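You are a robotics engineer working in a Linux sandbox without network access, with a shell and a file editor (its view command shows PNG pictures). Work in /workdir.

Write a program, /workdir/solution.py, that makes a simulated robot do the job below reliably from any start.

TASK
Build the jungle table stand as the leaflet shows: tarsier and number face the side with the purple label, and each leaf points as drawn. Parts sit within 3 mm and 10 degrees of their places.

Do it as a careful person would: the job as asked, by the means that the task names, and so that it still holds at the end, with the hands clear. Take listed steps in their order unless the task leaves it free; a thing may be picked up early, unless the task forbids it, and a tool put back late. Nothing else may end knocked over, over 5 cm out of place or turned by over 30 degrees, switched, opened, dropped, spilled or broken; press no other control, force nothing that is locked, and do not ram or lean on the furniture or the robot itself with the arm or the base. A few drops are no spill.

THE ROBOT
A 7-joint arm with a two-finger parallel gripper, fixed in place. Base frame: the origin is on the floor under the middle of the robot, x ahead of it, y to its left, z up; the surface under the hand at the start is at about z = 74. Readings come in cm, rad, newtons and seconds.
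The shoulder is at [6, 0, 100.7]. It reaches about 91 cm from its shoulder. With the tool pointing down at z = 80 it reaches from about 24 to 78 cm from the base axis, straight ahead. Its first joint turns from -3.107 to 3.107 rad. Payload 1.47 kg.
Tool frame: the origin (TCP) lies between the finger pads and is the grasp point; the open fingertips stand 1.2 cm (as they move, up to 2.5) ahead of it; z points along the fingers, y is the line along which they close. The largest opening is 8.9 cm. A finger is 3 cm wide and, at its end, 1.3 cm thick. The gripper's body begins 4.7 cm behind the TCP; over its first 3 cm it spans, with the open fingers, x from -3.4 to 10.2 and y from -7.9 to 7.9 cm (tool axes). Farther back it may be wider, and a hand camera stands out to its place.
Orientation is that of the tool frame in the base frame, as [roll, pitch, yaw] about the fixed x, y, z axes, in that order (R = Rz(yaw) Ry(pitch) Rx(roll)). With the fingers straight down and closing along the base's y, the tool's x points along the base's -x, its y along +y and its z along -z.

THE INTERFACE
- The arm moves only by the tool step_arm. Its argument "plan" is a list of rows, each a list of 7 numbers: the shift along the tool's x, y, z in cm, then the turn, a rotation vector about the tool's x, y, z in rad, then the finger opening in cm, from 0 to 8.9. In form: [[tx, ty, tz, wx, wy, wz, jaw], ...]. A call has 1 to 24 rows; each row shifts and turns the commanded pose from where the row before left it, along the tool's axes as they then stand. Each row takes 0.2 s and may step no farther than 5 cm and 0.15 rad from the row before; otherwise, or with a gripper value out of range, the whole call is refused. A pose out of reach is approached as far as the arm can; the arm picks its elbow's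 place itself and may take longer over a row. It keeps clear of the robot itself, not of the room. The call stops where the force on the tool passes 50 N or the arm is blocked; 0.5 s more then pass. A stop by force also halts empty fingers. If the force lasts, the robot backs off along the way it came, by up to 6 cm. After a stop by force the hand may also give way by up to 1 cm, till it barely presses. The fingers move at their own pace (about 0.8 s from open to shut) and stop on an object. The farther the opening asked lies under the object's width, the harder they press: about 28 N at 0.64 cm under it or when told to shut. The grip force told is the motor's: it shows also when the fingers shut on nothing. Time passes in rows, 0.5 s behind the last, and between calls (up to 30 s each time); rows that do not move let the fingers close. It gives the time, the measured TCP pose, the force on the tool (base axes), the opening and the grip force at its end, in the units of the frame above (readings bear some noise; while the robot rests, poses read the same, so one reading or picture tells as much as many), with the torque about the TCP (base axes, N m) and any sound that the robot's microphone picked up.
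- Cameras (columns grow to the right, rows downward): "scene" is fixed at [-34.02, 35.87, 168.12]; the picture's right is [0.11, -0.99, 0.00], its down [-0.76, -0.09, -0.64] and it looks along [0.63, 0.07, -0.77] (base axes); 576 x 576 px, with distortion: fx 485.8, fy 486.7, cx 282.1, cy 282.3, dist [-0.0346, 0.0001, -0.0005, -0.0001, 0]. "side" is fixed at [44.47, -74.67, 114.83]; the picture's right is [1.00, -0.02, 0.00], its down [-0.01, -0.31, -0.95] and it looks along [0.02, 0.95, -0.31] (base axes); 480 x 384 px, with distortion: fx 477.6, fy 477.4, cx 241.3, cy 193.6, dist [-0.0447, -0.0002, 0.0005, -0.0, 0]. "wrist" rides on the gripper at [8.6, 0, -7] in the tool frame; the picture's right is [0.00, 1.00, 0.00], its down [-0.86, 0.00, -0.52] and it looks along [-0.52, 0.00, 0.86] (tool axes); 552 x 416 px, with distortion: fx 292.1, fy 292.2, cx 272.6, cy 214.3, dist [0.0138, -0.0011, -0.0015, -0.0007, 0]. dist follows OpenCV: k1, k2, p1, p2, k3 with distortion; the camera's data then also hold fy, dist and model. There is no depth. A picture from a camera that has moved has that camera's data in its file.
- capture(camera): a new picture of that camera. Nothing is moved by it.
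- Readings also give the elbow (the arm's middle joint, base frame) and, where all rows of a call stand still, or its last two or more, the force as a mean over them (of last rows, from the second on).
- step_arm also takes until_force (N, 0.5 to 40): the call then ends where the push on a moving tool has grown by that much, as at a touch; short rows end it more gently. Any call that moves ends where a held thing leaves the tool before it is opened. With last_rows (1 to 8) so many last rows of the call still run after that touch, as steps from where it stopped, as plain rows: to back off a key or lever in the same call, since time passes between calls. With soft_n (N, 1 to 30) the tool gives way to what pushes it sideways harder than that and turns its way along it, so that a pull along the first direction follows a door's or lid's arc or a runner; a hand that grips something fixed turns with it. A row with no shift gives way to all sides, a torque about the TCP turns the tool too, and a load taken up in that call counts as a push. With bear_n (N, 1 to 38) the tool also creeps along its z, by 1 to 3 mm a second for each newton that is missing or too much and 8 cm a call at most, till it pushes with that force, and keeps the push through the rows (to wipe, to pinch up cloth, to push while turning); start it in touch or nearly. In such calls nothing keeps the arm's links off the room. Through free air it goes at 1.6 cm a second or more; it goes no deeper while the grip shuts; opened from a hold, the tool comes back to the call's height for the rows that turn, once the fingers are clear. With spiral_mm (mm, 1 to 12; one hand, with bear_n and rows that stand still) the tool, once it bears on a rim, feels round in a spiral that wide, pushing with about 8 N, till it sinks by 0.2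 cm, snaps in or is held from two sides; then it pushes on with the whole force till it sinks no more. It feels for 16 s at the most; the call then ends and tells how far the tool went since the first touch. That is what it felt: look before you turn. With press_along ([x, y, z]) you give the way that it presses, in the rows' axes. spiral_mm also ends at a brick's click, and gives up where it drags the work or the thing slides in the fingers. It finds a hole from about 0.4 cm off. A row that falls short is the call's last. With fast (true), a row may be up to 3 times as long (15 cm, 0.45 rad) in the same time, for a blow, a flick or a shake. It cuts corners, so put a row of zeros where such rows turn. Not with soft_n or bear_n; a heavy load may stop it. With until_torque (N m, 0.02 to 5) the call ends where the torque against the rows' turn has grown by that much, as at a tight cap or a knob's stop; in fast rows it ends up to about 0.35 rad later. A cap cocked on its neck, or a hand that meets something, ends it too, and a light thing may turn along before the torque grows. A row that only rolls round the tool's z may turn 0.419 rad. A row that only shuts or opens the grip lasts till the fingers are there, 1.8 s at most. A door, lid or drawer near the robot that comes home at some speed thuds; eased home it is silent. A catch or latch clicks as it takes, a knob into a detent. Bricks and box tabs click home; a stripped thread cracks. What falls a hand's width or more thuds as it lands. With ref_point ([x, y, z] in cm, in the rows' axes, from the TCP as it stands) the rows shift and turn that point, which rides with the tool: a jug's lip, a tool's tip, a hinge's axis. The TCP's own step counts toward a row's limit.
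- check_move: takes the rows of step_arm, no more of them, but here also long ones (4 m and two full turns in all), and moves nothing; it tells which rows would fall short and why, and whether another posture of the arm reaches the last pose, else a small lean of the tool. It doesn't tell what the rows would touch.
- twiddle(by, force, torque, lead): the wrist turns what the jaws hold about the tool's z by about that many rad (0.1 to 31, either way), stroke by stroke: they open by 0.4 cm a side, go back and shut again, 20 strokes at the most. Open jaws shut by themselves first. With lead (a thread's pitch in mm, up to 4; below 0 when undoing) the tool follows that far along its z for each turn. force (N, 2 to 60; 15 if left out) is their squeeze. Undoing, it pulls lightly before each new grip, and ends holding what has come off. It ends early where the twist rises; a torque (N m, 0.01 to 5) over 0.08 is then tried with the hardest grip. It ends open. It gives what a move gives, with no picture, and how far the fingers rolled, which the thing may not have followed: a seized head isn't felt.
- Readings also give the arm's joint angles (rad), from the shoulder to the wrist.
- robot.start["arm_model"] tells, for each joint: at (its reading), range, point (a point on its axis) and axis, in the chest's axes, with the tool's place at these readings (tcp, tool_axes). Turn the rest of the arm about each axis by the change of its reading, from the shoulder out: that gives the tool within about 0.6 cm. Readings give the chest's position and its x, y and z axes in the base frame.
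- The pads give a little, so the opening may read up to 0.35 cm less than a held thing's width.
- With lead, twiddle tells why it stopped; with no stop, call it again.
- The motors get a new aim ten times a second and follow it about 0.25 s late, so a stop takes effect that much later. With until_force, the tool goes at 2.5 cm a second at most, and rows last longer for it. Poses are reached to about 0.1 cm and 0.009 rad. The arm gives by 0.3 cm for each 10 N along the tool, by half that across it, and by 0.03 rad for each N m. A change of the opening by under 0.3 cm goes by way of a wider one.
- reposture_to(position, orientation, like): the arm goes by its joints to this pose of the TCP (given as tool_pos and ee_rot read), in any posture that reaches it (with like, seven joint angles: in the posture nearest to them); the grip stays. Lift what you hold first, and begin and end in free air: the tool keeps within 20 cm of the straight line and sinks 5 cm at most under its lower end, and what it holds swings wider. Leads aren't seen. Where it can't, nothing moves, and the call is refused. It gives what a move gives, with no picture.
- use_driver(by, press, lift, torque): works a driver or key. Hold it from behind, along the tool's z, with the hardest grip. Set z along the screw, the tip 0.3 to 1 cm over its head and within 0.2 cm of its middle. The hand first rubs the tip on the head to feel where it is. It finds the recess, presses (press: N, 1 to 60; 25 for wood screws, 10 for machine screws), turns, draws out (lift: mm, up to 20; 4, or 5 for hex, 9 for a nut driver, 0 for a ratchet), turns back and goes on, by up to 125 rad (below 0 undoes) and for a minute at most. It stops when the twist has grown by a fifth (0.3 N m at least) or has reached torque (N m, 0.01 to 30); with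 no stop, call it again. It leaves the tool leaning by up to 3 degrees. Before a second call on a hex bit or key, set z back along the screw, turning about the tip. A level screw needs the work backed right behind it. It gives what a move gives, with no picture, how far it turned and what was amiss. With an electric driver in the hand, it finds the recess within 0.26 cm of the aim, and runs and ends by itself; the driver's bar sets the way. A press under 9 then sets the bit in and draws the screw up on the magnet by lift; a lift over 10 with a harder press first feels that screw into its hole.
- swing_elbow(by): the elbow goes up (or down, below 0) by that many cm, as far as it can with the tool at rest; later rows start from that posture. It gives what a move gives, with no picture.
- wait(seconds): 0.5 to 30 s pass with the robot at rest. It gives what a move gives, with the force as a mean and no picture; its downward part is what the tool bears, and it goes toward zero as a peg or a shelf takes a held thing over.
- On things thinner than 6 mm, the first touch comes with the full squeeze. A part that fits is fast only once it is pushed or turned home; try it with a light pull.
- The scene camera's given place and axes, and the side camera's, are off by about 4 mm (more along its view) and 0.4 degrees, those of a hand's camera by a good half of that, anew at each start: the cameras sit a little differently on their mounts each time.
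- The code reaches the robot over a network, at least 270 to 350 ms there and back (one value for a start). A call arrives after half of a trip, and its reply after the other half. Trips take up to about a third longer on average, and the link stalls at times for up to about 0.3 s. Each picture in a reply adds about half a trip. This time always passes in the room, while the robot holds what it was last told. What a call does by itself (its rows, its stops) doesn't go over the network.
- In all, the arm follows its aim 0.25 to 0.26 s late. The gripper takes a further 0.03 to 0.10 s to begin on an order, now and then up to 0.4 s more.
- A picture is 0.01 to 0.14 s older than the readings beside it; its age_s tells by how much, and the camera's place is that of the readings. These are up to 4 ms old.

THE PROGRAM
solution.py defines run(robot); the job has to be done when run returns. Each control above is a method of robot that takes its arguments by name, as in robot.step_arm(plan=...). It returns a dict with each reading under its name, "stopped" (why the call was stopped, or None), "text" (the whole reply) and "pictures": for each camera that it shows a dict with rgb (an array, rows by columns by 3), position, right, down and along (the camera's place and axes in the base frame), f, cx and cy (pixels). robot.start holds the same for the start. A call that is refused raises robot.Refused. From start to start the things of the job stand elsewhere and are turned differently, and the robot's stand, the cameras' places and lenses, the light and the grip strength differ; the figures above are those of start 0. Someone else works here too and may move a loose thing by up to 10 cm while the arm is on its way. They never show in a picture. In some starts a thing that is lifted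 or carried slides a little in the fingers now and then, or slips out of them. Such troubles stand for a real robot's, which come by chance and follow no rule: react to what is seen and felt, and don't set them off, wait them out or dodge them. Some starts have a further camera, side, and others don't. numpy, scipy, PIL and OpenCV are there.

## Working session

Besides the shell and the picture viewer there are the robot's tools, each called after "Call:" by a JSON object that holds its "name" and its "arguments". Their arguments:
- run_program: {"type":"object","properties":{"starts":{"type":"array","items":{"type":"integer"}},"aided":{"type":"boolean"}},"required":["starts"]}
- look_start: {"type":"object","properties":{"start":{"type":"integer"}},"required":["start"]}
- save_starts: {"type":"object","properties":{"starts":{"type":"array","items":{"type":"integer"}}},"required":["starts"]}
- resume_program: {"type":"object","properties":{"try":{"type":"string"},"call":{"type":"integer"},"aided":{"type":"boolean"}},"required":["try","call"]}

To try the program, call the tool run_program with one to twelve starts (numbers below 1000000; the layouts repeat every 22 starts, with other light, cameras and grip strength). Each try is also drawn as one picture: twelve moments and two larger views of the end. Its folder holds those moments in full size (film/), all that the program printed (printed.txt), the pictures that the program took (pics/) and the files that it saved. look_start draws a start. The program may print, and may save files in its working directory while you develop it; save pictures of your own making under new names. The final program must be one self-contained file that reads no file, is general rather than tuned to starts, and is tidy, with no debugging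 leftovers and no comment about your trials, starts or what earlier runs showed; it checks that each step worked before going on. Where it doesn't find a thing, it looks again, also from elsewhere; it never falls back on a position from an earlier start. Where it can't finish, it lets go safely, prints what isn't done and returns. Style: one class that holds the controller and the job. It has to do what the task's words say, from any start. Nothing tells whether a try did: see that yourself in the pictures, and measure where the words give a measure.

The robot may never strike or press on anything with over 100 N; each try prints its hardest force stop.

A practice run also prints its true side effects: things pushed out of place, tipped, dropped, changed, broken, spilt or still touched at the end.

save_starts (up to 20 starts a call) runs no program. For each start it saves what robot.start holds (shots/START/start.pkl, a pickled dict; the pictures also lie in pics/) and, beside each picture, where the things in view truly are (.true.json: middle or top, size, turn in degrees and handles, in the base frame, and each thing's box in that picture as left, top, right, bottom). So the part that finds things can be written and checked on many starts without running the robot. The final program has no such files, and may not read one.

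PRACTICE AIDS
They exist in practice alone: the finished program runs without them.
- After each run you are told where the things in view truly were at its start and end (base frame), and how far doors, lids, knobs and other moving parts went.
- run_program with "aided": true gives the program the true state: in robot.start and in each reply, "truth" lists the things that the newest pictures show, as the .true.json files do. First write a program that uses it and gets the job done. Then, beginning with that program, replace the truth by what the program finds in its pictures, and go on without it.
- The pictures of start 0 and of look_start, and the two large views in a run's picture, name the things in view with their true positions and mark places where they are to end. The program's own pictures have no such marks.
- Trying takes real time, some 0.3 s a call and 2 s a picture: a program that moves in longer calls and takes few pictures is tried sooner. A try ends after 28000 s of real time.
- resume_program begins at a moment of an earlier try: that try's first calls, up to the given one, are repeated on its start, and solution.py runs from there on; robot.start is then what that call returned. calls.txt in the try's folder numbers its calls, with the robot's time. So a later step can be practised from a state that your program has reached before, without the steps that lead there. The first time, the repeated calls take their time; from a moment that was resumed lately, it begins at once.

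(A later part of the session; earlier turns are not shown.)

```bash
cd /workdir && cat src/e_job.py | head -520
```

```text
# ---------------------------------------------------------------- the job

# The leaflet's steps, each with the part's kind, the step whose peg it takes (None for the plinth's),
# its place from that part, its turn from the plinth, and how much of the peg stands free.
# The purple label faces -y, and a leaf that is not turned points to the right, along x.
STEPS = {
    'stump': ('stump', None, (0, 1.2, 2.2), 0, 1.4),
    'left flower': ('flower', None, (-4.31, -3.3, 2.2), 0, 1.2),
    'right flower': ('flower', None, (4.31, -3.3, 2.2), 0, 1.2),
    'body': ('body', 'stump', (0, 0, 2.38), 0, 1.4),
    'head': ('head', 'body', (0, 0, 4.18), 0, 1.4),
    'left ear': ('ear', 'head', (-1.45, 0, 4.0), 0, 0.9),
    'right ear': ('ear', 'head', (1.45, 0, 4.0), 0, 0.9),
    'low left cane': ('cane', None, (-8.01, 2, 2.2), 0, 1.4),
    'low right cane': ('cane', None, (8.01, 2, 2.2), 0, 1.4),
    'left leaf': ('leaf', 'low left cane', (0, 0, 5.21), np.pi, 2.6),
    'right leaf': ('leaf', 'low right cane', (0, 0, 5.21), 0, 2.6),
    'middle left cane': ('cane', 'low left cane', (0, 0, 6.4), 0, 1.4),
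    'top right cane': ('cane', 'low right cane', (0, 0, 6.4), 0, 1.4),
    'back leaf': ('leaf', 'middle left cane', (0, 0, 5.21), np.pi / 2, 2.6),
    'top left cane': ('cane', 'middle left cane', (0, 0, 6.4), 0, 1.4),
    'sign': ('sign', 'top right cane', (0, 0, 5.21), 0, 2.6),
    'crown': ('crown', 'top left cane', (0, 0, 5.21), 0, 2.6),
}
STEPS = {name: Record(name=name, kind=kind, on=on, place=shift(*place) @ turn(z=yaw), peg=free)
         for name, (kind, on, place, yaw, free) in STEPS.items()}
OVER_PARTS = TABLE + 9.5
PATIENCE = {'survey': 3, 'stand': 8, 'inspection': 3}


def drawn_place(name):
    """Where the leaflet shows a part, in the plinth's frame."""
    return np.eye(4) if name is None else drawn_place(STEPS[name].on) @ STEPS[name].place


@lru_cache(None)
def stand_shape(names):
    """The plinth with these parts on it, as one shape."""
    return build(SHAPES['plinth'] + [(colour, carry(drawn_place(name), points))
                                     for name in names for colour, points in SHAPES[STEPS[name].kind]])


def cloud_of(things):
    return np.vstack([np.zeros((0, 3))] + [carry(thing.pose, skin_of(thing.kind)) for thing in things])


def without(things, thing):
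    return [other for other in things if other is not thing]


def others_than(name, names):
    return tuple(other for other in names if other != name)


class StandBuilder:
    """Finds the parts and puts them on their pegs. A step that goes wrong raises RuntimeError and is begun anew."""

    def __init__(self, robot):
        self.robot = robot
        self.jaw = WIDE
        self.note(robot.start)
        self.mount, self.white = np.eye(4), np.ones(3)
        self.table = self.plinth = self.held = self.lost_at = None
        self.stuck = self.stand_lost = self.inspected = False
        self.tries = Counter()
        self.room, self.clutter = np.zeros((2, 0, 3))
        self.loose, self.failed, self.seated = [], [], ()
        self.random = np.random.default_rng(0)

    # ------------------------------------------------------------ what is where

    def stand(self, names=None):
        return [Record(kind='plinth', pose=self.plinth)] + [
            Record(kind=STEPS[name].kind, pose=self.plinth @ drawn_place(name))
            for name in (self.seated if names is None else names)] if self.plinth is not None else []

    def things(self, but=None):
        return self.stand() + without(self.loose, but)

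    def cloud(self, but=None):
        return np.vstack([self.room, cloud_of(self.things(but))])

    def fixtures(self):
        return np.vstack([self.room, cloud_of(self.stand())])

    def to_do(self):
        return [step for step in STEPS.values() if step.name not in self.seated]

    def boxes(self):
        """The hand, with what it holds."""
        boxes = hand_boxes(round(max(self.gap, self.jaw), 1))
        if self.held:
            corners = carry(self.held.pose, shape_of(self.held.kind).corners)
            boxes = np.vstack([boxes, [[corners.min(0), corners.max(0)]]])
        return boxes

    # ------------------------------------------------------------ moving

    def note(self, reply, aim=None):
        """Takes in a reply. Rows count from the commanded pose, so that is tracked beside the measured one."""
        self.tool = shift(*reply['tool_pos']) @ turn(*Rotation.from_euler('xyz', reply['ee_rot']).as_rotvec())
        self.gap, self.joints = reply['finger_gap'], reply['joint angles']
        self.load = np.array([reply['ft_force'], reply['wrist_torque']])
        self.aim = self.tool
        if aim is not None and not reply['stopped']:
            miss = (self.tool - aim)[:3, 3]
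            if np.linalg.norm(miss) < 0.5 and angle_between(aim, self.tool) < 0.015:
                self.aim = shift(*0.4 * miss) @ aim
        return reply['stopped']

    def follow(self, poses, pace=4.0, **options):
        """Moves through the poses, and tells why the arm stopped early if it did."""
        rows = rows_for(self.aim, poses, self.jaw, pace)
        for first in range(0, len(rows), 24):
            some = rows[first:first + 24]
            stopped = self.note(self.robot.step_arm(plan=[row.numbers for row in some], **options), some[-1].end)
            if stopped:
                break
        if self.held and (self.gap < 0.25 or 'left the tool' in (stopped or '')):
            self.held, self.lost_at, lost = None, self.tool[:3, 3], self.held
            raise RuntimeError(f'the {lost.kind} has left the fingers')
        return stopped

    def move(self, *poses, pace=4.0):
        """Moves through the poses, and makes up for a small miss at their end."""
        for route in (poses, poses[-1:]):
            stopped = self.follow(route, pace)
            miss = max(np.linalg.norm((self.tool - poses[-1])[:3, 3]), 15 * angle_between(self.tool, poses[-1]))
            if miss < 0.6:
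                return
            if stopped or miss > 3:
                break
        self.stuck = not stopped
        raise RuntimeError(f'the arm fell short of its goal by {miss:.1f} cm ({stopped or "out of its range"})')

    def set_jaw(self, width):
        if width != self.jaw:
            self.jaw = width
            self.follow([self.aim])

    def rise(self, by):
        self.follow(within_reach([raised(self.aim, by * share) for share in (0.2, 0.5, 1)]), pace=2.0)

    def travel(self, goal):
        """Goes up, across and down, no higher than it takes to clear everything."""
        if abs(self.joints[2]) > 0.45 and lowest(self.tool, self.boxes()).min() > OVER_PARTS - 1:
            self.note(self.robot.swing_elbow(by=20))
        boxes, cloud, routes = self.boxes(), self.cloud(), []
        for extra in (0, 2, 4, 7, 10, 14, 18, 23, 28):
            level = max(self.aim[2, 3], goal[2, 3]) + extra
            path = arc(*within_reach([raised(pose, level - pose[2, 3]) for pose in (self.aim, goal)]), 4.0)
            if lowest(path, boxes).min() > OVER_PARTS - 0.3:
                routes.append((clearance(path, boxes, cloud), path))
                if routes[-1][0] > 2.2:
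                    break
        least, path = max(routes, key=lambda route: route[0], default=(0, []))
        if least < 0.3:
            raise RuntimeError('there is no clear way for the hand')
        self.move(path[0], *path, path[-1], goal, pace=4.8)

    def unwind(self):
        """Brings the arm, high over the table, to a posture with the elbow up and the wrist mid-range."""
        pose = from_polar(bearing(self.tool[:3, 3]), 40, max(self.tool[2, 3], 104), 0, -0.3, 0)
        self.stuck = False
        self.note(self.robot.reposture_to(
            position=pose[:3, 3].tolist(), orientation=Rotation.from_matrix(pose[:3, :3]).as_euler('xyz').tolist(),
            like=joints_for(pose).tolist()))

    # ------------------------------------------------------------ looking

    def look(self):
        picture = self.robot.capture(camera='wrist')['pictures']['wrist']
        given = camera_pose(picture)
        view = make_view(picture, given @ self.mount, self.white)
        view.tool = given @ inverse(CAMERA)
        view.hand = [(finger_shape(round(self.gap, 1)), view.tool)]
        return view

    def look_at(self, point, count, near=16.0, spread=0.75, facing=(0, 0, 0)):
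        """Views of a point from several sides, and by preference along the line of facing."""
        poses, costs, sights = lookouts(point, near, OVER_PARTS)
        costs -= 8 * np.abs(sights @ facing)
        costs, cloud, chosen = costs + self.random.uniform(0, 0.1, len(costs)), self.cloud(), []
        while len(chosen) < count and np.isfinite(costs).any():
            apart_by = np.arccos((sights @ sights[chosen].T).clip(-1, 1)).min(1, initial=spread)
            best = np.argmin(costs - 3 * apart_by)
            costs[best] = np.inf
            if headroom(poses[best], hand_boxes(WIDE), cloud) > 2:
                chosen.append(best)
        if not chosen:
            raise RuntimeError('there is no free place to look from')
        views = []
        for pose in sorted(poses[chosen], key=lambda pose: to_polar(pose)[5]):
            self.travel(pose)
            self.set_jaw(WIDE)
            views.append(self.look())
        return views

    def sweep(self, distance, lean, bearings):
        views, cloud = [], self.cloud()
        for way in np.radians(bearings):
            pose = from_polar(way, distance, 101, 0, -np.radians(lean), 0)
            while headroom(pose, hand_boxes(WIDE), cloud) < 3 and pose[2, 3] < 112:
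                pose = within_reach(raised(pose, 3))
            self.travel(pose)
            self.set_jaw(WIDE)
            views.append(self.look())
        return views

    def overview(self, aside=0):
        return (self.sweep(38, 28, np.arange(-58, 87, 36) + aside)
                + self.sweep(55, 47, np.arange(86, -55, -28) + aside))

    def survey(self):
        """Finds the table, the leaflet, the plinth and the parts, and how the camera sits on the hand."""
        self.mount, self.white = np.eye(4), np.ones(3)
        aside = self.random.uniform(-12, 12) if self.table else 0
        self.unwind()
        views = self.overview(aside)
        outward = self.sweep(50, 70, np.arange(-55, 100, 22) + aside)
        self.white = white_of(views)
        for view in views + outward:
            view.rgb /= np.float32(self.white)
        self.table = map_table(views)
        leaflet = find_leaflet(views[5:] + outward) or find_leaflet(outward + self.sweep(50, 60, range(88, -50, -22)))
        self.room = np.vstack([self.table.room, leaflet.skin]) if leaflet else self.table.room
        if leaflet:
            self.table.top &= ~leaflet.shade
        plinth = find_plinth(views, self.table)
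        if plinth is None:
            raise RuntimeError('the plinth is nowhere to be seen')
        close = self.look_at(carry(plinth, 3 * UP), 5, near=18, spread=1.0)
        mount, plinth = fit_mount(shape_of('plinth'), plinth, close)
        if fit(shape_of('plinth'), plinth, close, [0.1, 0.1, 0.03, 0.002, 0.002, 0.01]).match < 0.25:
            raise RuntimeError('the plinth is not where it was')
        self.mount, self.plinth = mount, plinth
        for view in views:
            view.pose = view.pose @ self.mount
        self.loose = [part for part in find_parts(views, self.table, FOLD, self.stand(), False) if part.score > 0.5]
        self.review(views)

    def missing(self, kind):
        """How many more parts of a kind are needed than are known."""
        return sum(step.kind == kind for step in self.to_do()) - sum(part.kind == kind for part in self.loose)

    def is_gone(self, part, views):
        seen = agreement(shape_of(part.kind), part.pose, views, solids_of(self.things(part)))
        return seen.inside < 0.25 and seen.area > 0.15 * shape_of(part.kind).radius ** 2

    def review(self, views):
        """Forgets the loose parts that the views miss, and looks in them for the missing ones."""
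        self.loose = [part for part in self.loose if not self.is_gone(part, views)]
        kinds = [kind for kind in FOLD if self.missing(kind) > 0]
        for part in find_parts(views, self.table, kinds, self.things(), True) if kinds else []:
            if part.score > 0.45 and self.missing(part.kind) > 0:
                self.loose.append(part)

    def search(self, kind):
        """Looks for a missing part: first where it was lost, then all over the table."""
        if self.lost_at is not None:
            self.review(self.look_at(np.r_[self.lost_at[:2], TABLE], 2, near=28))
        self.lost_at = None
        if self.missing(kind) > 0:
            self.review(self.overview(self.random.uniform(-12, 12)))
        if not any(part.kind == kind for part in self.loose):
            raise RuntimeError(f'no {kind} is to be seen')

    def measure(self, part):
        """Looks closely at a loose part, and at what is round it; from more sides if its front is in doubt."""
        views, others = self.look_at(middle_of(part), 2), self.things(part)
        turns = {'cane': spins(3, 4), 'stump': spins(3, 4), 'flower': spins(2, 6), 'ear': spins(4)}
        guesses = [refine(part.kind, part.pose @ spin, views, solids_of(others))
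                   for spin in turns.get(part.kind, spins(1))]
        if max(guess.score for guess in guesses) < 0.62:
            guesses += find_parts(views, self.table, [part.kind], others, True, middle_of(part))
        best = max(guesses, key=lambda guess: guess.score)
        if best.score < 0.35:
            self.loose, self.lost_at = without(self.loose, part), middle_of(part)
            raise RuntimeError(f'the {part.kind} is not where it was')
        moved = apart(best, part) > 3
        part.pose, part.score, part.views = best.pose, best.score, views
        if part.kind == 'ear' and not moved:
            self.find_front(part)
        self.review(views)
        self.clutter = find_clutter(middle_of(part), views, solids_of(self.things()))
        return self.measure(part) if moved else part

    def find_front(self, ear):
        """Settles which side of an ear is the red one."""
        for last in (False, True):
            red = red_share(ear.pose, ear.views, solids_of(self.things(ear)))
            if last or abs(red) > 0.3:
                ear.pose = ear.pose @ turn(z=np.pi * (red < 0))
                return
            ear.views += self.look_at(middle_of(ear), 2, facing=ear.pose[:3, 1])

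    def track_stand(self, views, others=()):
        """Brings the plinth's pose up to date."""
        result = fit(stand_shape(self.seated), self.plinth, views, [0.3, 0.3, 0.03, 0.002, 0.002, 0.02],
                     [*solids_of(self.loose), *others])
        self.stand_lost = result.match < 0.25
        if self.stand_lost:
            raise RuntimeError('the stand is not where it was')
        self.plinth = levelled(result.pose)

    def find_stand(self):
        """Finds the stand again after it has been moved."""
        shape = stand_shape(self.seated)
        views = self.look_at(carry(self.plinth, shape.middle), 3, near=32)
        result = fit(shape, find_shifted(shape, self.plinth, views), views, [0.6, 0.6, 0.03, 0.002, 0.002, 0.1],
                     solids_of(self.loose), reaches=(10, 8, 6, 4, 3, 2))
        if result.match > 0.25:
            self.plinth = levelled(result.pose)
        self.track_stand(views)

    def find_seat(self, step, views, others=()):
        """Where the part of a step belongs, on its peg as that stands now."""
        self.track_stand(views, others)
        drawn = self.plinth @ drawn_place(step.name)
        if step.on is None:
            return drawn
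        rest = solids_of(self.stand(others_than(step.on, self.seated)))
        support = fit(shape_of(STEPS[step.on].kind), self.plinth @ drawn_place(step.on), views,
                      [0.15, 0.15, 0.02, 0.005, 0.005, 0.05], [*rest, *others], reaches=(4, 3, 2, 2))
        seat = support.pose @ step.place
        return shift(*seat[:3, 3]) @ turn(z=heading(drawn) + 0.6 * wrap(heading(seat) - heading(drawn)))

    def measure_held(self, view):
        """Brings the pose of the part in the fingers up to date. It may have slid in them, and a leaf have turned."""
        shape, pose = shape_of(self.held.kind), self.held.pose
        result = fit(shape, view.tool @ pose, [view], [0.12, 0.12, 0.02, 0.01, 0.01, 0.02], reaches=(4, 3, 2, 2))
        result.pose = inverse(view.tool) @ result.pose
        own = Record(**vars(view))
        own.pose, own.hand = inverse(view.tool) @ view.pose, [(view.hand[0][0], np.eye(4))]
        starts, free = [pose], 0.06 if self.held.kind == 'leaf' else 0.004
        if result.match < 0.45:
            angles = (-0.3, -0.2, -0.13, -0.07, 0.07, 0.13, 0.2, 0.3)
            starts += [shift(*-view.tool[2, :3] * drop) @ pose for drop in (0.5, 1)]
            starts += [nudge(pose, np.r_[0, 0, 0, 0, angle, 0], 2 * UP) for angle in angles]
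            starts += [pose @ turn(z=angle) for angle in angles if self.held.kind == 'leaf']
        slid = max((fit(shape, start, [own], [0.3, 0.08, 0.4, free, 0.06, free], reaches=(12, 8, 6, 4, 3, 2))
                    for start in starts), key=lambda guess: guess.match)
        if slid.match > max(result.match + 0.12, 0.3 + 2 / (slid.seen + 1)):
            result = slid
        if result.match > 0.25:
            self.held.pose = result.pose
        elif agreement(shape, pose, [own]).inside < 0.6:
            raise RuntimeError(f'the {self.held.kind} sits badly in the fingers')

    # ------------------------------------------------------------ choosing grips

    def at_source(self, part, grips, cloud):
        """How the grips suit a part where it is. Those that may snag, or are like one that failed, cost more."""
        floor = max(carry(part.pose, shape_of(part.kind).corners)[:, 2].min(), TABLE)
        source = judge(grips, part.pose, floor, cloud)
        source.cost += 5 * (1 - 0.6 ** snags(grips, part.pose, self.clutter))
        for tool in self.failed:
            change = part.pose @ grips.pose - tool
            source.cost += 6 * np.exp(-((change * [2, 2, 2, 0.6]) ** 2).sum((1, 2)) / 2)
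        return source

    def at_seat(self, step, grips, cloud):
        """How the grips suit a part's seat. Those that hide the part from the camera cost more."""
        seat = self.plinth @ drawn_place(step.name)
        goals = [judge(grips, seat @ spin, TABLE + 2.2, cloud) for spin in spins(FOLD[step.kind])]
        for goal in goals:
            goal.cost += 4 * (grips.pose[:, 2, 0] - 0.17).clip(0)
        return goals

    def at_spots(self, part, grips, cloud, tilt):
        """How they suit some free places on the bare table, well within reach, with the part raised to a tilt."""
        shape = shape_of(part.kind)
        margin = cv2.distanceTransform(np.uint8(self.table.bare & self.table.top), cv2.DIST_L2, 3)
        spots = CELLS[margin > max(shape.radius, 3)]
        taken = np.vstack([cloud, cloud_of(self.stand(STEPS))])
        free = cKDTree(taken[:, :2]).query(spots[:, :2])[0] - shape.radius
        off = np.abs(np.linalg.norm((spots - SHOULDER)[:, :2], axis=1) - 48)
        worth = (free.clip(max=8 + 6 * np.sin(tilt_of(part.pose))) - 0.4 * (off - 8).clip(0)
                 - 0.03 * np.linalg.norm(spots - part.pose[:3, 3], axis=1)
                 + 0.3 * cell_value(margin, spots).clip(max=9) + self.random.uniform(0, 0.5, len(spots)))
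        chosen = []
        for spot in spots[free > 1.5][np.argsort(-worth[free > 1.5])]:
            if len(chosen) < 3 and all(np.linalg.norm(spot - other) > 10 for other in chosen):
                chosen.append(spot)
        lean = turn(*unit(np.cross(part.pose[:3, 2], UP)) * (tilt_of(part.pose) - tilt)) @ part.pose
        rests = [grounded(part.kind, spin @ lean, 0) for spin in spins(12)]
        return [judge(grips, shift(*spot - carry(rest, shape.middle) * [1, 1, 0]) @ rest, TABLE, cloud)
                for spot in chosen for rest in rests]

    def at_stages(self, part, grips, cloud, tilt):
        """The same, with what it costs to go on from there: to the part's peg, or if it lies, to stand it up."""
        goals = [goal for goal in self.at_spots(part, grips, cloud, tilt) if np.isfinite(goal.cost).any()]
        steps = [step for step in self.to_do() if step.kind == part.kind]
        if goals and steps:
            staged = Record(kind=part.kind, pose=goals[0].pose)
            later = grip_set(fine_rows(part.kind) if tilt < 0.7 else rough_rows(staged))
            ends = self.at_seat(steps[0], later, cloud) if tilt < 0.7 else self.at_spots(staged, later, cloud, 0.2)
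            for goal in goals:
                onward = best_grip(later, judge(later, goal.pose, TABLE, cloud), ends, 14)
                goal.cost += 2 * tilt + (onward.cost if onward else 15)
        return goals

    def in_the_way(self, grip, pose, but):
        """The loose part that comes nearest to the hand in a grip."""
        boxes = hand_boxes(opening(grip.width))
        return min(without(self.loose, but), key=lambda part: headroom(pose @ grip.pose, boxes, cloud_of([part])))

    def parts_for(self, kind):
        """The loose parts that are to be used, in their order: those near the stand go first."""
        parts = sorted((part for part in self.loose if part.kind == kind), key=lambda part: -part.score)
        return sorted(parts[:len(parts) + min(self.missing(kind), 0)],
                      key=lambda part: np.linalg.norm((part.pose - self.plinth)[:2, 3]))

    def hemmed_in(self):
        """A part that the growing stand would make hard to get at."""
        for kind in FOLD:
            steps = [step.name for step in self.to_do() if step.kind == kind]
            for part, name in zip(self.parts_for(kind), steps):
                names = list(STEPS)[:list(STEPS).index(name)]
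                cloud = cloud_of(self.stand(names))
                if len(names) > len(self.seated) + 1 and np.linalg.norm((cloud - middle_of(part))[:, :2], axis=1).min() < 10:
                    grips = grip_set(fine_rows(kind))
                    now, then = (best_grip(grips, self.at_source(part, grips, things), [ANYWHERE])
                                 for things in (cloud_of(self.stand()), cloud))
                    if now and (then is None or then.cost > now.cost + 2.5):
                        return part
        return None

    # ------------------------------------------------------------ handling

    def hover(self, pose, grip):
        """Brings the opened fingers over a thing."""
        self.set_jaw(opening(grip.width))
        grasp = pose @ grip.pose
        self.travel(within_reach(raised(grasp, max(OVER_PARTS - lowest(grasp, self.boxes()).min(), 4.5))))

    def grasp(self, kind, pose, grip):
        """Lowers the fingers round a thing and closes them on it."""
        grasp = pose @ grip.pose
        self.failed.append(grasp)
        stopped = self.follow([within_reach(raised(grasp, 4)), raised(grasp, 1), grasp], pace=1.0, until_force=5)
        if stopped and self.tool[2, 3] > grasp[2, 3] + 0.4:
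            raise RuntimeError(f'the fingers met something beside the {kind}')
        if not stopped and np.linalg.norm((self.tool - grasp)[:3, 3]) > 0.25:
            self.move(grasp)
        self.set_jaw(0.0)
        if not 0.6 * grip.width < self.gap < grip.width + 0.2:
            self.set_jaw(opening(grip.width))
            raise RuntimeError(f'the fingers did not close on the {kind} as they should')
        self.failed.clear()
        slip = (inverse(grasp) @ self.tool)[:3, 3] * [1, 0, 1]
        self.held = Record(kind=kind, pose=shift(*-slip) @ inverse(grip.pose), width=grip.width, source=pose)

    def pick(self, part, grip):
        """Takes hold of a measured part and lifts it."""
        self.hover(part.pose, grip)
        view = self.look()
        if any(self.is_gone(other, [view]) for other in self.loose if apart(other, part) < 12):
            self.lost_at = middle_of(part)
            self.review([view])
            raise RuntimeError('something has been moved')
        part.pose = fit(shape_of(part.kind), part.pose, [*part.views, view], [0.2, 0.2, 0.2, 0.02, 0.02, 0.05],
                        solids_of(self.things(part)), reaches=(3, 2, 2)).pose
        self.grasp(part.kind, part.pose, grip)
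        self.loose = without(self.loose, part)
        self.rise(4)

    def let_go(self):
        held, self.held = self.held, None
        self.set_jaw(opening(held.width))
        self.rise(6.5)

    def holding_at(self, pose, height=0.0):
        """The tool pose that puts the held part at, or above, a pose."""
        return raised(pose, height) @ inverse(self.held.pose)

    def set_down(self, pose):
        """Puts the held part on a free place of the table."""
        self.travel(within_reach(self.holding_at(pose, OVER_PARTS - TABLE)))
        planned = self.holding_at(pose)
        with suppress(RuntimeError):
            self.measure_held(self.look())
        tool = self.holding_at(pose)
        if lowest(tool, self.boxes()[:-1]).min() < TABLE + 0.1 or not arm_for(tool).can:
            tool = planned
        self.move(within_reach(raised(tool, 5)), raised(tool, 1.5), pace=2.0)
        self.follow([raised(tool, -1)], pace=0.25, until_force=3)
        part = Record(kind=self.held.kind, pose=self.tool @ self.held.pose, score=0.9)
        self.let_go()
        self.loose.append(part)
        return part

    def put_away(self):
        """Frees the hand of the part that it holds."""
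        part = Record(kind=self.held.kind, pose=self.tool @ self.held.pose)
        grips = grip_set([(inverse(self.held.pose), self.held.width, 0.0)])
        grip = best_grip(grips, ANYWHERE, self.at_stages(part, grips, self.cloud(), 0))
        self.set_down(grip.goal if grip else self.held.source)

    def move_aside(self, part, limit=np.inf, depth=0):
        """Brings a measured part to a free place, as nearly upright as it can, if that costs less than the limit.

        If there is no limit and no way, it first moves the part that is in the way.
        """
        tilt, cloud = tilt_of(part.pose), self.cloud(part)
        grips = grip_set(rough_rows(part) + (fine_rows(part.kind) if tilt < 0.7 else []))
        tilts = np.unique(np.minimum((0, 0.7, 1.1, 4) if part.kind == 'leaf' else (0, 0.2, np.pi / 2, 4), tilt))
        stages = [goal for less in tilts for goal in self.at_stages(part, grips, cloud, less)]
        grip = best_grip(grips, self.at_source(part, grips, cloud), stages, limit)
        if grip:
            self.pick(part, grip)
            self.set_down(grip.goal).moved = tilt < 0.7
        if grip or np.isfinite(limit):
            return grip is not None
        grip = best_grip(grips, self.at_source(part, grips, self.fixtures()), [ANYWHERE])
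        if grip is None or depth > 1 or len(self.loose) < 2:
            raise RuntimeError(f'the {part.kind} cannot be gripped where it is')
        return self.move_aside(self.measure(self.in_the_way(grip, part.pose, part)), depth=depth + 1)

    def press(self, seat):
```

```bash
cd /workdir && sed -n 520,720p src/e_job.py
```

```text
    def press(self, seat):
        """Lowers the held part onto its peg as long as it gives, and tells how far above its seat it ends."""
        heights = [np.inf]
        goal = self.holding_at(seat, -0.5)
        while len(heights) < 3 or heights[-2] - heights[-1] > 0.12:
            self.follow([goal], pace=0.4, until_force=6)
            heights.append((self.tool @ self.held.pose - seat)[2, 3])
            if heights[-1] < 0.3:
                break
            goal = raised(self.aim, -heights[-1] - 0.5)
        return heights[-1]

    def insert(self, step, seat):
        """Carries the held part to its peg, pushes it home and lets go."""
        hover = step.peg + 3
        self.travel(within_reach(self.holding_at(seat, max(hover, OVER_PARTS - seat[2, 3]))))
        for attempt in range(8):
            self.move(within_reach(self.holding_at(seat, hover)), pace=2.0)
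            view = self.look()
            self.measure_held(view)
            found = self.find_seat(step, [view], [(shape_of(step.kind), view.tool @ self.held.pose)])
            seat = min((found @ spin for spin in spins(FOLD[step.kind])), key=lambda pose: angle_between(pose, seat))
            aside = shift(*carry(turn(z=2.4 * attempt), [min(0.04 * attempt, 0.14), 0, 0]))
            self.move(self.holding_at(aside @ seat, step.peg + 1), pace=1.0)
            if self.press(aside @ seat) < step.peg / 2:
                return self.let_go()
        raise RuntimeError(f'the {step.name} does not go onto its peg')

    def check(self, step, views):
        """How the part of a step sits on its peg."""
        shape, seat, others = shape_of(step.kind), self.plinth @ drawn_place(step.name), solids_of(self.stand())
        result = fit(shape, seat, views, [0.06, 0.06, 0.5, 0.02, 0.02, 0.08], others)
        seen = agreement(shape, result.pose, views, others)
        off = inverse(seat) @ result.pose
        result.there = seen.inside > 0.45 and result.match > 0.27
        result.home = result.there and off[2, 3] < 0.3 and abs(heading(off)) < 0.17
        return result

    # ------------------------------------------------------------ the steps

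    def nearer_place(self):
        """A free place to which the plinth can be slid if its pegs are too far away to work on, or else None."""
        def strain(pose):
            pegs = [carry(pose, STEPS[name].place[:3, 3]) for name in ('low left cane', 'low right cane')]
            return np.linalg.norm((pegs - SHOULDER)[:, :2], axis=1).max()

        if strain(self.plinth) < 70:
            return None
        foot = skin_of('plinth') * [1, 1, 0]
        floor = self.table.bare | (cKDTree(carry(self.plinth, foot)).query(CELLS)[0] < 2)
        things = cKDTree(np.vstack([self.room, cloud_of(self.loose)])[:, :2])
        margin = min(things.query(carry(self.plinth, foot)[:, :2])[0].min(), 2) - 0.2
        places = []
        for x, y, angle in product(range(-14, 15, 2), range(-14, 15, 2), np.arange(-0.9, 0.91, 0.15)):
            path = [shift(x * share, y * share) @ self.plinth @ turn(z=angle * share) for share in (1, 0.75, 0.5, 0.25)]
            places.append((max(strain(path[0]), 64) + 0.15 * np.hypot(x, y) + abs(angle), path))
        for cost, path in sorted(places, key=lambda place: place[0]):
            if cost > strain(self.plinth) - 2:
                break
            points = np.array([carry(pose, foot) for pose in path])
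            if cell_value(floor, points).mean(1).min() > 0.995 and things.query(points[..., :2])[0].min() > margin:
                return path[0]
        return None

    def place_plinth(self, goal):
        """Takes the plinth by its middle peg, eases it off the table and slides it to a place."""
        grips, cloud = grip_set(fine_rows('plinth')), np.vstack([self.room, cloud_of(self.loose)])
        grip = best_grip(grips, judge(grips, self.plinth, TABLE + 2.2, cloud), [judge(grips, goal, TABLE + 2.2, cloud)])
        if grip is None:
            raise RuntimeError('the plinth cannot be gripped where it is')
        self.hover(self.plinth, grip)
        self.track_stand([self.look()])
        self.grasp('plinth', self.plinth, grip)
        self.stand_lost = True
        try:
            self.follow([raised(self.aim, 0.8), self.holding_at(goal, 0.8)], pace=0.6)
            self.follow([raised(self.aim, -1.5)], pace=0.2, until_force=10)
        finally:
            self.plinth = levelled(self.tool @ inverse(grip.pose))
            if self.held:
                self.let_go()

    def settle(self, step, views):
        """Counts a step as done if its part is home. A part that sits amiss is counted as loose again."""
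        result = self.check(step, views)
        if not result.home:
            result = self.check(step, self.look_at(carry(result.pose, shape_of(step.kind).middle), 2))
        if result.home or result.there and self.tries['reseating', step.name] > 1:
            self.seated, self.lost_at = self.seated + (step.name,), None
        elif result.there:
            self.tries['reseating', step.name] += 1
            self.loose.append(Record(kind=step.kind, pose=result.pose, score=1.0, moved=True))
        else:
            self.lost_at = result.pose[:3, 3]

    def do_step(self, step):
        """Fetches a part and seats it, or moves a part to where that can be done."""
        if self.missing(step.kind) > 0:
            seat = carry(self.plinth @ drawn_place(step.name), shape_of(step.kind).middle)
            if self.lost_at is not None and np.linalg.norm((self.lost_at - seat)[:2]) < 4:
                self.settle(step, self.look_at(seat, 1))
            if step.name in self.seated:
                return None
        if self.missing(step.kind) > 0:
            self.search(step.kind)
        early = self.hemmed_in()
        if early:
            return self.move_aside(self.measure(early))
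        part = self.measure(self.parts_for(step.kind)[0])
        grips, cloud = grip_set(fine_rows(part.kind)), self.cloud(part)
        seats = self.at_seat(step, grips, cloud)
        ideal = best_grip(grips, ANYWHERE, self.at_seat(step, grips, self.fixtures()))
        if ideal is None:
            raise RuntimeError('the hand has no room at the peg')
        if best_grip(grips, ANYWHERE, seats, ideal.cost + 2) is None:
            return self.move_aside(self.measure(self.in_the_way(ideal, ideal.goal, part)))
        grip = best_grip(grips, self.at_source(part, grips, cloud), seats) if tilt_of(part.pose) < 0.7 else None
        if grip is None:
            return self.move_aside(part)
        if grip.cost > ideal.cost + 2.5 and not getattr(part, 'moved', False) and self.move_aside(part, grip.cost + 1):
            return None
        self.pick(part, grip)
        self.insert(step, grip.goal)
        return self.settle(step, [self.look()])

    def inspect(self):
        """Looks the finished stand over, and takes up again the steps whose parts have come off."""
        views = self.look_at(carry(self.plinth, 11 * UP), 3, near=28, spread=1.0, facing=self.plinth[:3, 1] / 2)
        self.track_stand(views)
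        for name, thing in zip(self.seated, self.stand()[1:]):
            seen = agreement(shape_of(thing.kind), thing.pose, views, solids_of(self.stand(others_than(name, self.seated))))
            if seen.inside < 0.2 and seen.area > 1.5:
                self.seated, self.lost_at = others_than(name, self.seated), middle_of(thing)
        self.inspected = not self.to_do()

    def next_move(self):
        """The name of what is to be done now, and the action that does it."""
        if self.plinth is None:
            return 'survey', self.survey
        if self.stand_lost:
            return 'stand', self.find_stand
        goal = None if self.seated or self.tries['plinth'] > 1 else self.nearer_place()
        if goal is not None:
            return 'plinth', partial(self.place_plinth, goal)
        if self.to_do():
            return self.to_do()[0].name, partial(self.do_step, self.to_do()[0])
        return 'inspection', self.inspect

    def recover(self):
        """Gets the hand clear and empty after a trouble."""
        self.rise(5)
        if self.stuck:
            self.rise(112 - self.tool[2, 3])
            self.unwind()
        if self.held:
            self.put_away()

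    def attempt(self, name, action):
        self.tries[name] += 1
        try:
            action()
        except (RuntimeError, self.robot.Refused) as trouble:
            print(f'{name}: {trouble}')
            return False
        return True

    def lower_and_let_go(self):
        """Lowers the held part to whatever is under it."""
        self.follow([raised(self.aim, TABLE - lowest(self.aim, self.boxes()).min())], pace=0.5, until_force=3)
        self.let_go()

    def work(self):
        while not self.inspected:
            name, action = self.next_move()
            if self.tries[name] >= PATIENCE.get(name, 12):
                break
            if not self.attempt(name, action):
                any(self.attempt('recovery', self.recover) for _ in range(3))
            if self.held:
                self.attempt('letting go', self.lower_and_let_go)
        self.attempt('leaving', partial(self.rise, 8))
        if self.to_do():
            print('Not done: ' + ', '.join(step.name for step in self.to_do()))
        else:
            print('The stand is built.' if self.inspected else 'The stand is built, but could not be looked over.')


def run(robot):
    StandBuilder(robot).work()
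```

```bash
cd /workdir && cat src/c_find.py
```

```text
# ---------------------------------------------------------------- finding things

TABLE, TABLE_DEPTH = 74.0, 69.0
SHELF = 18, 2, 16  # At the table's right end: how far back it begins, how far off it stands and how much higher.
LEAFLET = 43.0, 32.0
CELLS = np.stack(np.meshgrid(np.arange(-30.0, 110), np.arange(-100.0, 110), TABLE, indexing='ij'), -1)[:, :, 0]


def white_of(views):
    """The colour of the light, from the grey table."""
    rgb = np.vstack([view.rgb[::4, ::4].reshape(-1, 3) for view in views])
    rgb = rgb[(rgb.sum(1) > 200) & (rgb.max(1) < 245)]
    tints, centre = tint(rgb), np.array([0.02, 0.06])
    for width in (0.06, 0.04, 0.025, 0.015):
        near = np.linalg.norm(tints - centre, axis=1) < width
        centre = np.median(tints[near], 0)
    return np.median(rgb[near] / rgb[near].mean(1, keepdims=True), 0)


def find_leaflet(views):
    """Points on the face of the leaning leaflet, and the cells of the table behind it, from its print."""
    sift = cv2.SIFT_create(contrastThreshold=0.03)
    marks = []
    for view in views:
        grey = view.rgb.mean(2)
        keys, codes = sift.detectAndCompute((grey * 230 / np.percentile(grey, 99)).clip(0, 255).astype(np.uint8), None)
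        if len(keys) > 10:
            marks.append((view.pose[:3, 3], sight_lines(view, [key.pt for key in keys]), codes))
    points = [np.zeros((0, 3))]
    for (eye, lines, codes), (eye2, lines2, codes2) in combinations(marks, 2):
        if 8 < np.linalg.norm(eye2 - eye) < 45:
            pairs = [(a.queryIdx, a.trainIdx) for a, b in cv2.BFMatcher().knnMatch(codes, codes2, k=2)
                     if a.distance < 0.85 * b.distance]
            first, second = np.array(pairs, int).reshape(-1, 2).T
            across = np.cross(lines[first], lines2[second])
            depth = (np.cross(eye2 - eye, lines2[second]) * across).sum(1) / ((across ** 2).sum(1) + 1e-9)
            meet = (np.abs(unit(across) @ (eye2 - eye)) < 0.5) & (depth > 10)
            points.append((eye + lines[first] * depth[:, None])[meet])
    points = np.vstack(points)
    points = points[(points[:, 2] > TABLE + 1.5) & (points[:, 2] < TABLE + 30)]
    if len(points) < 20:
        return None
    best = np.zeros(len(points), bool)
    for trio in points[np.random.default_rng(0).integers(len(points), size=(1500, 3))]:
        normal = unit(np.cross(trio[1] - trio[0], trio[2] - trio[0]))
        if 0.25 < abs(normal[2]) < 0.65:
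            best = max(best, np.abs((points - trio[0]) @ normal) < 0.4, key=np.sum)
    if best.sum() < 15:
        return None
    middle = points[best].mean(0)
    normal = np.linalg.svd(points[best] - middle, full_matrices=False)[2][2]
    back = -normal * np.sign(normal[2])
    along = unit(np.cross(back, UP))
    pose = np.eye(4)
    pose[:3] = np.c_[along, back, np.cross(along, back), middle]
    spots = np.sort((points[best] - middle) @ along)
    spots = max((spots[(spots >= first) & (spots < first + LEAFLET[0])] for first in spots), key=len)
    pose = pose @ shift((spots[0] + spots[-1]) / 2, 0, (TABLE - middle[2]) / pose[2, 2])
    half = max(LEAFLET[0] - 1.5 - (spots[-1] - spots[0]) / 2, LEAFLET[0] / 2)
    x, z = np.meshgrid(np.linspace(-half, half, 30), np.linspace(0, LEAFLET[1], 20))
    x_cell, y_cell, _ = np.moveaxis(carry(inverse(pose), CELLS), -1, 0)
    return Record(skin=carry(pose, np.c_[x.ravel(), np.full(x.size, -0.5), z.ravel()]),
                  shade=(np.abs(x_cell) < half) & (y_cell > 0))


def cell_value(grid, points):
    """What a map of the table holds at points."""
    x, y = np.moveaxis(np.round(points[..., :2] - CELLS[0, 0, :2]).astype(int), -1, 0)
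    return grid[x.clip(0, grid.shape[0] - 1), y.clip(0, grid.shape[1] - 1)]


def map_table(views):
    """Maps of where the table top is and where it is bare, and points on the wall and the shelf beside it."""
    seen, grey, blue = np.zeros((3, *CELLS.shape[:2]))
    for view in views:
        pixels, depth = project(view, CELLS)
        eye = view.pose[:3, 3]
        free = first_hits(eye, unit(CELLS - eye).reshape(-1, 3), view.hand).thing.reshape(seen.shape) < 0
        shown = free & in_frame(view, pixels, 2) & (depth > 5)
        rgb = pick_pixels(cv2.GaussianBlur(view.rgb, (0, 0), 1.5), pixels)
        tints, lit = tint(rgb), rgb.mean(2) > 35
        seen += shown
        grey += shown * np.where(lit, np.linalg.norm(tints - [0.005, 0.015], axis=2) < 0.045, 0.3)
        blue += shown & lit & (tints[..., 1] < -0.04) & (np.abs(tints[..., 0] + 0.04) < 0.05)
    flat = cv2.morphologyEx(np.uint8(grey + blue > 0.55 * seen), cv2.MORPH_OPEN, np.ones((5, 5), np.uint8))
    _, labels, boxes, _ = cv2.connectedComponentsWithStats(flat)
    flat = labels == 1 + boxes[1:, 4].argmax()
    hull = cv2.convexHull(cv2.findNonZero(np.uint8(flat)))
    corners = cv2.approxPolyDP(hull, 2, True)[:, 0, ::-1] + CELLS[0, 0, :2]
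    a, _ = front = max(zip(corners, np.roll(corners, 1, 0)),
                       key=lambda side: np.linalg.norm(side[1] - side[0]) - np.linalg.norm(side[0] + side[1]))
    along = unit(np.subtract(*front))
    foot = a - along * (along @ a)
    edge = shift(*foot, TABLE) @ turn(z=np.arctan2(foot[1], foot[0]))
    back, left, _ = np.moveaxis(carry(inverse(edge), CELLS), -1, 0)
    end = left[flat & (back < SHELF[0] - 4)].min() - 0.5
    top = (cv2.fillConvexPoly(np.zeros(flat.shape, np.uint8), hull, 1) > 0) & (back < TABLE_DEPTH) & (left > end)
    wall = product([TABLE_DEPTH], range(-75, 76, 3), range(1, 60, 3))
    shelf = [(x, end - SHELF[1] - y, z) for x, y, z in product(range(SHELF[0], 70, 2), range(0, 24, 2), range(0, SHELF[2] + 1, 2))
             if y == 0 or z == SHELF[2]]
    return Record(top=top, bare=top & (grey > 0.55 * seen) & (blue < 0.3 * seen), room=carry(edge, [*wall, *shelf]))


FAMILIES = {('leaf', 'cane', 'sprout'): ('cane', 'leaf', 'crown'), ('red',): ('flower',), ('gold',): ('sign',),
            ('fur', 'bark'): ('stump', 'body', 'head', 'ear')}
BRIGHT = [NAMES.index(name) for family in FAMILIES for name in family]


def likeness(view):
    """For each colour, a picture of how well each pixel has it. The last is for plain background."""
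    if view.likeness is None:
        tints = tint(cv2.GaussianBlur(view.rgb, (0, 0), 0.6))
        strength = np.linalg.norm(tints, axis=2)
        maps = [(strength / np.linalg.norm(TINT[colour]) * 5 - 1.4).clip(name == 'marble', 1)
                / (1 + (unlikeness(tints, colour) / 2.6) ** 4) for colour, name in enumerate(NAMES)]
        view.likeness = np.float32([*maps, 1 - np.max([maps[colour] for colour in BRIGHT], 0)])
    return view.likeness


def stencil(shape, pose, view, others=(), step=1):
    """The colour that a shape should show at each pixel round it, and the rim of background there."""
    corners = project(view, carry(pose, shape.corners))[0]
    low, high = corners.min(0).astype(int) - 4 * step, corners.max(0).astype(int) + 5 * step
    pixels = np.stack(np.meshgrid(np.arange(low[0], high[0], step), np.arange(low[1], high[1], step)), -1)
    hit = first_hits(view.pose[:3, 3], sight_lines(view, pixels), [(shape, pose), *others])
    own = (hit.thing == 0).reshape(pixels.shape[:2])
    grown = [cv2.dilate(np.uint8(own), np.ones((size, size), np.uint8)) > 0 for size in (3, 7)]
    labels = np.where(own, hit.colour.reshape(own.shape), -1)
    labels[grown[1] & ~grown[0] & (hit.thing < 0).reshape(own.shape)] = len(NAMES)
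    return pixels, labels


def in_sight(shape, pose, view):
    pixel, depth = project(view, carry(pose, shape.middle))
    return 6 < depth < 70 and in_frame(view, pixel, 0)


def agreement(shape, pose, views, others=()):
    """How well the views show the shape's colours with background round it (0 to 1), and how much of it."""
    sums = np.full((2, 2), [0, 1e-6])
    area = 0.0
    for view in views:
        if in_sight(shape, pose, view):
            scale = project(view, carry(pose, shape.middle))[1] / view.focal[0]
            step = int(shape.radius / scale / 20) + 1
            pixels, labels = stencil(shape, pose, view, [*others, *view.hand], step)
            shown = (labels >= 0) & in_frame(view, pixels, 0)
            (x, y), labels = pixels[shown].T, labels[shown]
            values = likeness(view)[labels, y, x]
            for row, which in enumerate((labels < len(NAMES), labels == len(NAMES))):
                sums[row] += step ** 2 * np.array([values[which].sum(), which.sum()])
            area = max(area, (labels < len(NAMES)).sum() * (step * scale) ** 2)
    inside, rim = sums[:, 0] / sums[:, 1]
    return Record(inside=inside, score=inside * (0.6 + 0.4 * rim), area=area)


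def covered(view, things, but=None):
    """The pixels that show these things or their fringes, but for their pieces of one colour."""
    mask = np.zeros(view.rgb.shape[:2], np.uint8)
    for shape, pose in things:
        for piece in shape.pieces:
            pixels, depth = project(view, carry(pose, piece.corners))
            if piece.colour != but and depth.min() > 1:
                hull = cv2.convexHull(np.int32(pixels.round()))
                cv2.polylines(cv2.fillConvexPoly(mask, hull, 1), [hull], True, 1, 5)
    return mask > 0


def find_clutter(centre, views, things):
    """Points on low things round a place, such as a tray's pins and rim: where all views show sharp edges."""
    steps = np.arange(-7, 7.1, 0.2)
    points = np.stack(np.meshgrid(centre[0] + steps, centre[1] + steps, TABLE + np.array([0.9, 1.5, 2.1])), -1)
    marked, clean = np.zeros((2, *points.shape[:3]), bool)
    for view in views:
        grey = np.log(cv2.GaussianBlur(view.rgb.mean(2), (0, 0), 0.8) + 12)
        hidden = covered(view, [*things, *view.hand])
        sharp = (np.hypot(*np.gradient(grey - cv2.GaussianBlur(grey, (0, 0), 1.8))) > 0.016) & ~hidden
        pixels, depth = project(view, points)
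        x, y = np.moveaxis(np.where(in_frame(view, pixels, 0)[..., None], pixels, 0).round().astype(int), -1, 0)
        near = cv2.distanceTransform(np.uint8(~sharp), cv2.DIST_L2, 3)[y, x] * depth / view.focal[0] < 0.2
        shown = in_frame(view, pixels, 2) & ~hidden[y, x]
        marked, clean = marked | near & shown, clean | ~near & shown
    solid = np.logical_and.accumulate(marked & ~clean, axis=2)
    return points[cv2.erode(np.uint8(solid), np.ones((3, 3), np.uint8)) > 0]


def blobs(view, colours, table, least, most, known=()):
    """The patches of these colours over the table that no known thing explains."""
    coloured = likeness(view)[[NAMES.index(colour) for colour in colours]].max(0) > 0.45
    mask = np.uint8(coloured & ~covered(view, known, 'marble'))
    y, x = np.nonzero(mask)
    if len(x):
        hidden = first_hits(view.pose[:3, 3], sight_lines(view, np.c_[x, y]), view.hand).thing >= 0
        mask[y, x] = cell_value(table.top, on_level(view, np.c_[x, y], TABLE)) & ~hidden
    mask = cv2.morphologyEx(mask, cv2.MORPH_CLOSE, np.ones((3, 3), np.uint8))
    _, _, boxes, middles = cv2.connectedComponentsWithStats(mask)
    points = on_level(view, middles[1:], TABLE + 2) if len(boxes) > 1 else np.zeros((0, 3))
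    scales = np.linalg.norm(points - view.pose[:3, 3], axis=1) / view.focal[0]
    return [Record(pixel=pixel, point=point, scale=scale, span=sizes[2:4].max(), area=sizes[4] * scale ** 2)
            for pixel, point, scale, sizes in zip(middles[1:], points, scales, boxes[1:])
            if least < sizes[4] * scale ** 2 < most and scale < 0.22]


def try_poses(kind, rests, view, blob, floor):
    """The best places in a patch of colour for a part, resting in each of the given ways."""
    shape = shape_of(kind)
    step = int(shape.radius / blob.scale / 14) + 1
    slack = int(blob.span * 0.45 / step) + 2
    found = []
    for rest in rests:
        middle = carry(rest, shape.middle)
        level = floor + middle[2]
        pose = shift(*on_level(view, blob.pixel, level)[0] - middle) @ rest
        pixels, labels = stencil(shape, pose, view, step=step)
        x, y = (pixels[0, 0, k] + step * np.arange(-slack, labels.shape[1 - k] + slack) for k in (0, 1))
        window = np.ix_(y.clip(0, view.rgb.shape[0] - 1), x.clip(0, view.rgb.shape[1] - 1))
        shown = np.float32(in_frame(view, np.stack(np.meshgrid(x, y), -1), 0))
        sums = {label: cv2.matchTemplate(likeness(view)[label][window] * shown, np.float32(labels == label), cv2.TM_CCORR)
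                for label in np.unique(labels[labels >= 0])}
        rim = sums.pop(len(NAMES)) / (labels == len(NAMES)).sum()
        score = sum(sums.values()) / ((labels >= 0) & (labels < len(NAMES))).sum() * (0.4 + 0.6 * rim)
        best = np.array(np.unravel_index(score.argmax(), score.shape)[::-1])
        place = on_level(view, blob.pixel + (best - slack) * step, level)[0]
        found.append(Record(kind=kind, score=score.max(), pose=shift(*place - middle) @ rest))
    return found


def levelled(pose):
    return shift(*pose[:2, 3], TABLE) @ turn(z=heading(pose))


def find_plinth(views, table):
    """The plinth's pose, from the pattern of its five brass pegs."""
    shape = shape_of('plinth')
    pegs = np.array([piece.middle[:2] for piece in shape.pieces[1:]]) @ [1, 1j]
    guesses = []
    for view in views:
        spots = [blob.pixel for blob in blobs(view, ('brass', 'gold'), table, 0.1, 3.5)]
        spots = on_level(view, spots, TABLE + 3.1)[:, :2] @ [1, 1j] if spots else []
        for (a, b), (i, j) in product(permutations(spots, 2), combinations(range(5), 2)):
            if abs(abs(b - a) - abs(pegs[j] - pegs[i])) < 0.5 and abs(b - a) > 7:
                spin = np.exp(1j * np.angle((b - a) / (pegs[j] - pegs[i])))
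                origin = (a + b - spin * (pegs[i] + pegs[j])) / 2
                gaps = np.abs((origin + spin * pegs)[:, None] - spots).min(1)
                guesses.append((np.exp(-(gaps / 0.7) ** 2).sum(),
                                shift(origin.real, origin.imag, TABLE) @ turn(z=np.angle(spin))))
    tried = []
    for votes, pose in sorted(guesses, key=lambda guess: -guess[0]):
        if votes > 2.3 and len(tried) < 5 and all(np.abs(pose - other.start).max() > 0.8 for other in tried):
            near = [view for view in views if in_sight(shape, pose, view)]
            result = fit(shape, pose, near, [0.5, 0.5, 0.3, 0.005, 0.005, 0.05])
            tried.append(Record(start=pose, pose=result.pose,
                                score=result.match * agreement(shape_of('pegs'), result.pose, near).score))
    best = max(tried, key=lambda guess: guess.score, default=None)
    return levelled(best.pose) if best and best.score > 0.08 else None


def find_shifted(shape, pose, views):
    """The pose, up to a hand's width from the given one, at which the views show a shape's coloured pieces."""
    pieces = [piece for piece in shape.pieces if piece.colour != 'marble']
    colours = [NAMES.index(piece.colour) for piece in pieces]
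    steps = np.arange(-12, 12.1, 0.4)
    poses = np.array([shift(x, y) for x, y in product(steps, steps)])[:, None] @ pose
    poses = (poses @ np.array([turn(z=angle) for angle in np.arange(-0.5, 0.51, 0.1)])).reshape(-1, 4, 4)
    points = np.einsum('nij,kj->nki', poses[:, :3], [[*piece.middle, 1] for piece in pieces])
    score = 0
    for view in views:
        pixels = project(view, points)[0]
        x, y = np.moveaxis(np.where(in_frame(view, pixels, 0)[..., None], pixels, 0).round().astype(int), -1, 0)
        score += likeness(view)[colours, y, x].sum(1)
    return poses[score.argmax()]


def refine(kind, pose, views, others=()):
    """Fits a loose part to the views, and scores it by its colours and its edges."""
    shape = shape_of(kind)
    near = [view for view in views if in_sight(shape, pose, view)]
    lean = 0.2 if kind == 'leaf' or tilt_of(pose) > 0.05 else 0.03
    result = fit(shape, pose, near, [0.7, 0.7, 0.3, lean, lean, 0.3], others, reaches=(8, 6, 4, 3, 2, 2))
    seen = agreement(shape, result.pose, near, others)
    return Record(kind=kind, pose=result.pose, area=seen.area,
                  score=seen.score * min(1, 0.2 + 1.3 * result.match) * min(1, seen.area / 1.5))


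def red_share(pose, views, others):
    """How much more red the views show where an ear has its red face than where it would have it, turned round."""
    shares = []
    for guess in (pose, pose @ turn(z=np.pi)):
        values = [np.zeros(0)]
        for view in views:
            if in_sight(shape_of('ear'), guess, view):
                pixels, labels = stencil(shape_of('ear'), guess, view, [*others, *view.hand])
                x, y = pixels[(labels == NAMES.index('red')) & in_frame(view, pixels, 0)].T
                values.append(2 * likeness(view)[NAMES.index('red'), y, x] - 1)
        values = np.concatenate(values)
        shares.append(values.sum() / (len(values) + 150))
    return shares[0] - shares[1]


def middle_of(thing):
    return carry(thing.pose, shape_of(thing.kind).middle)


def apart(one, two):
    return np.linalg.norm((middle_of(one) - middle_of(two))[:2])


def solids_of(things):
    return [(shape_of(thing.kind), thing.pose) for thing in things]


def find_parts(views, table, kinds, known, lying, near=None):
    """What may be parts of these kinds beside the known things: the best first, and no two in one place."""
    sure, unsure = [], []
    for view, (colours, family) in product(views, FAMILIES.items()):
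        for blob in blobs(view, colours, table, 0.9, 60, solids_of(known + sure)) if set(family) & set(kinds) else []:
            spot = on_level(view, blob.pixel, TABLE + 3.5)[0]
            if near is not None and np.linalg.norm((spot - near)[:2]) > 13:
                continue
            on_plinth = any(thing.kind == 'plinth' and (np.abs(carry(inverse(thing.pose), spot)[:2]) < [11, 5.5]).all()
                            for thing in known)
            floors = [TABLE + 0.25, TABLE + 2.2] if lying and on_plinth else [TABLE + 0.25]
            guesses = [guess for kind, floor in product(family, floors)
                       if kind in kinds and blob.area > 0.22 * shape_of(kind).radius ** 2
                       for guess in try_poses(kind, rests_of(kind, lying), view, blob, floor) if guess.score > 0.35]
            guesses = sorted(guesses, key=lambda guess: -guess.score)[:8 if lying else 3]
            tried = [refine(guess.kind, guess.pose, views, solids_of(known + sure)) for guess in guesses]
            if tried:
                best = max(tried, key=lambda guess: guess.score)
                (sure if best.score > 0.62 else unsure).append(best)
    found = []
    for guess in sorted(sure + unsure, key=lambda guess: -guess.score):
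        if (guess.score > 0.3 and cell_value(table.top, middle_of(guess))
                and all(apart(guess, other) > 2 for other in known + found if other.kind != 'plinth')):
            found.append(guess)
    return found
```

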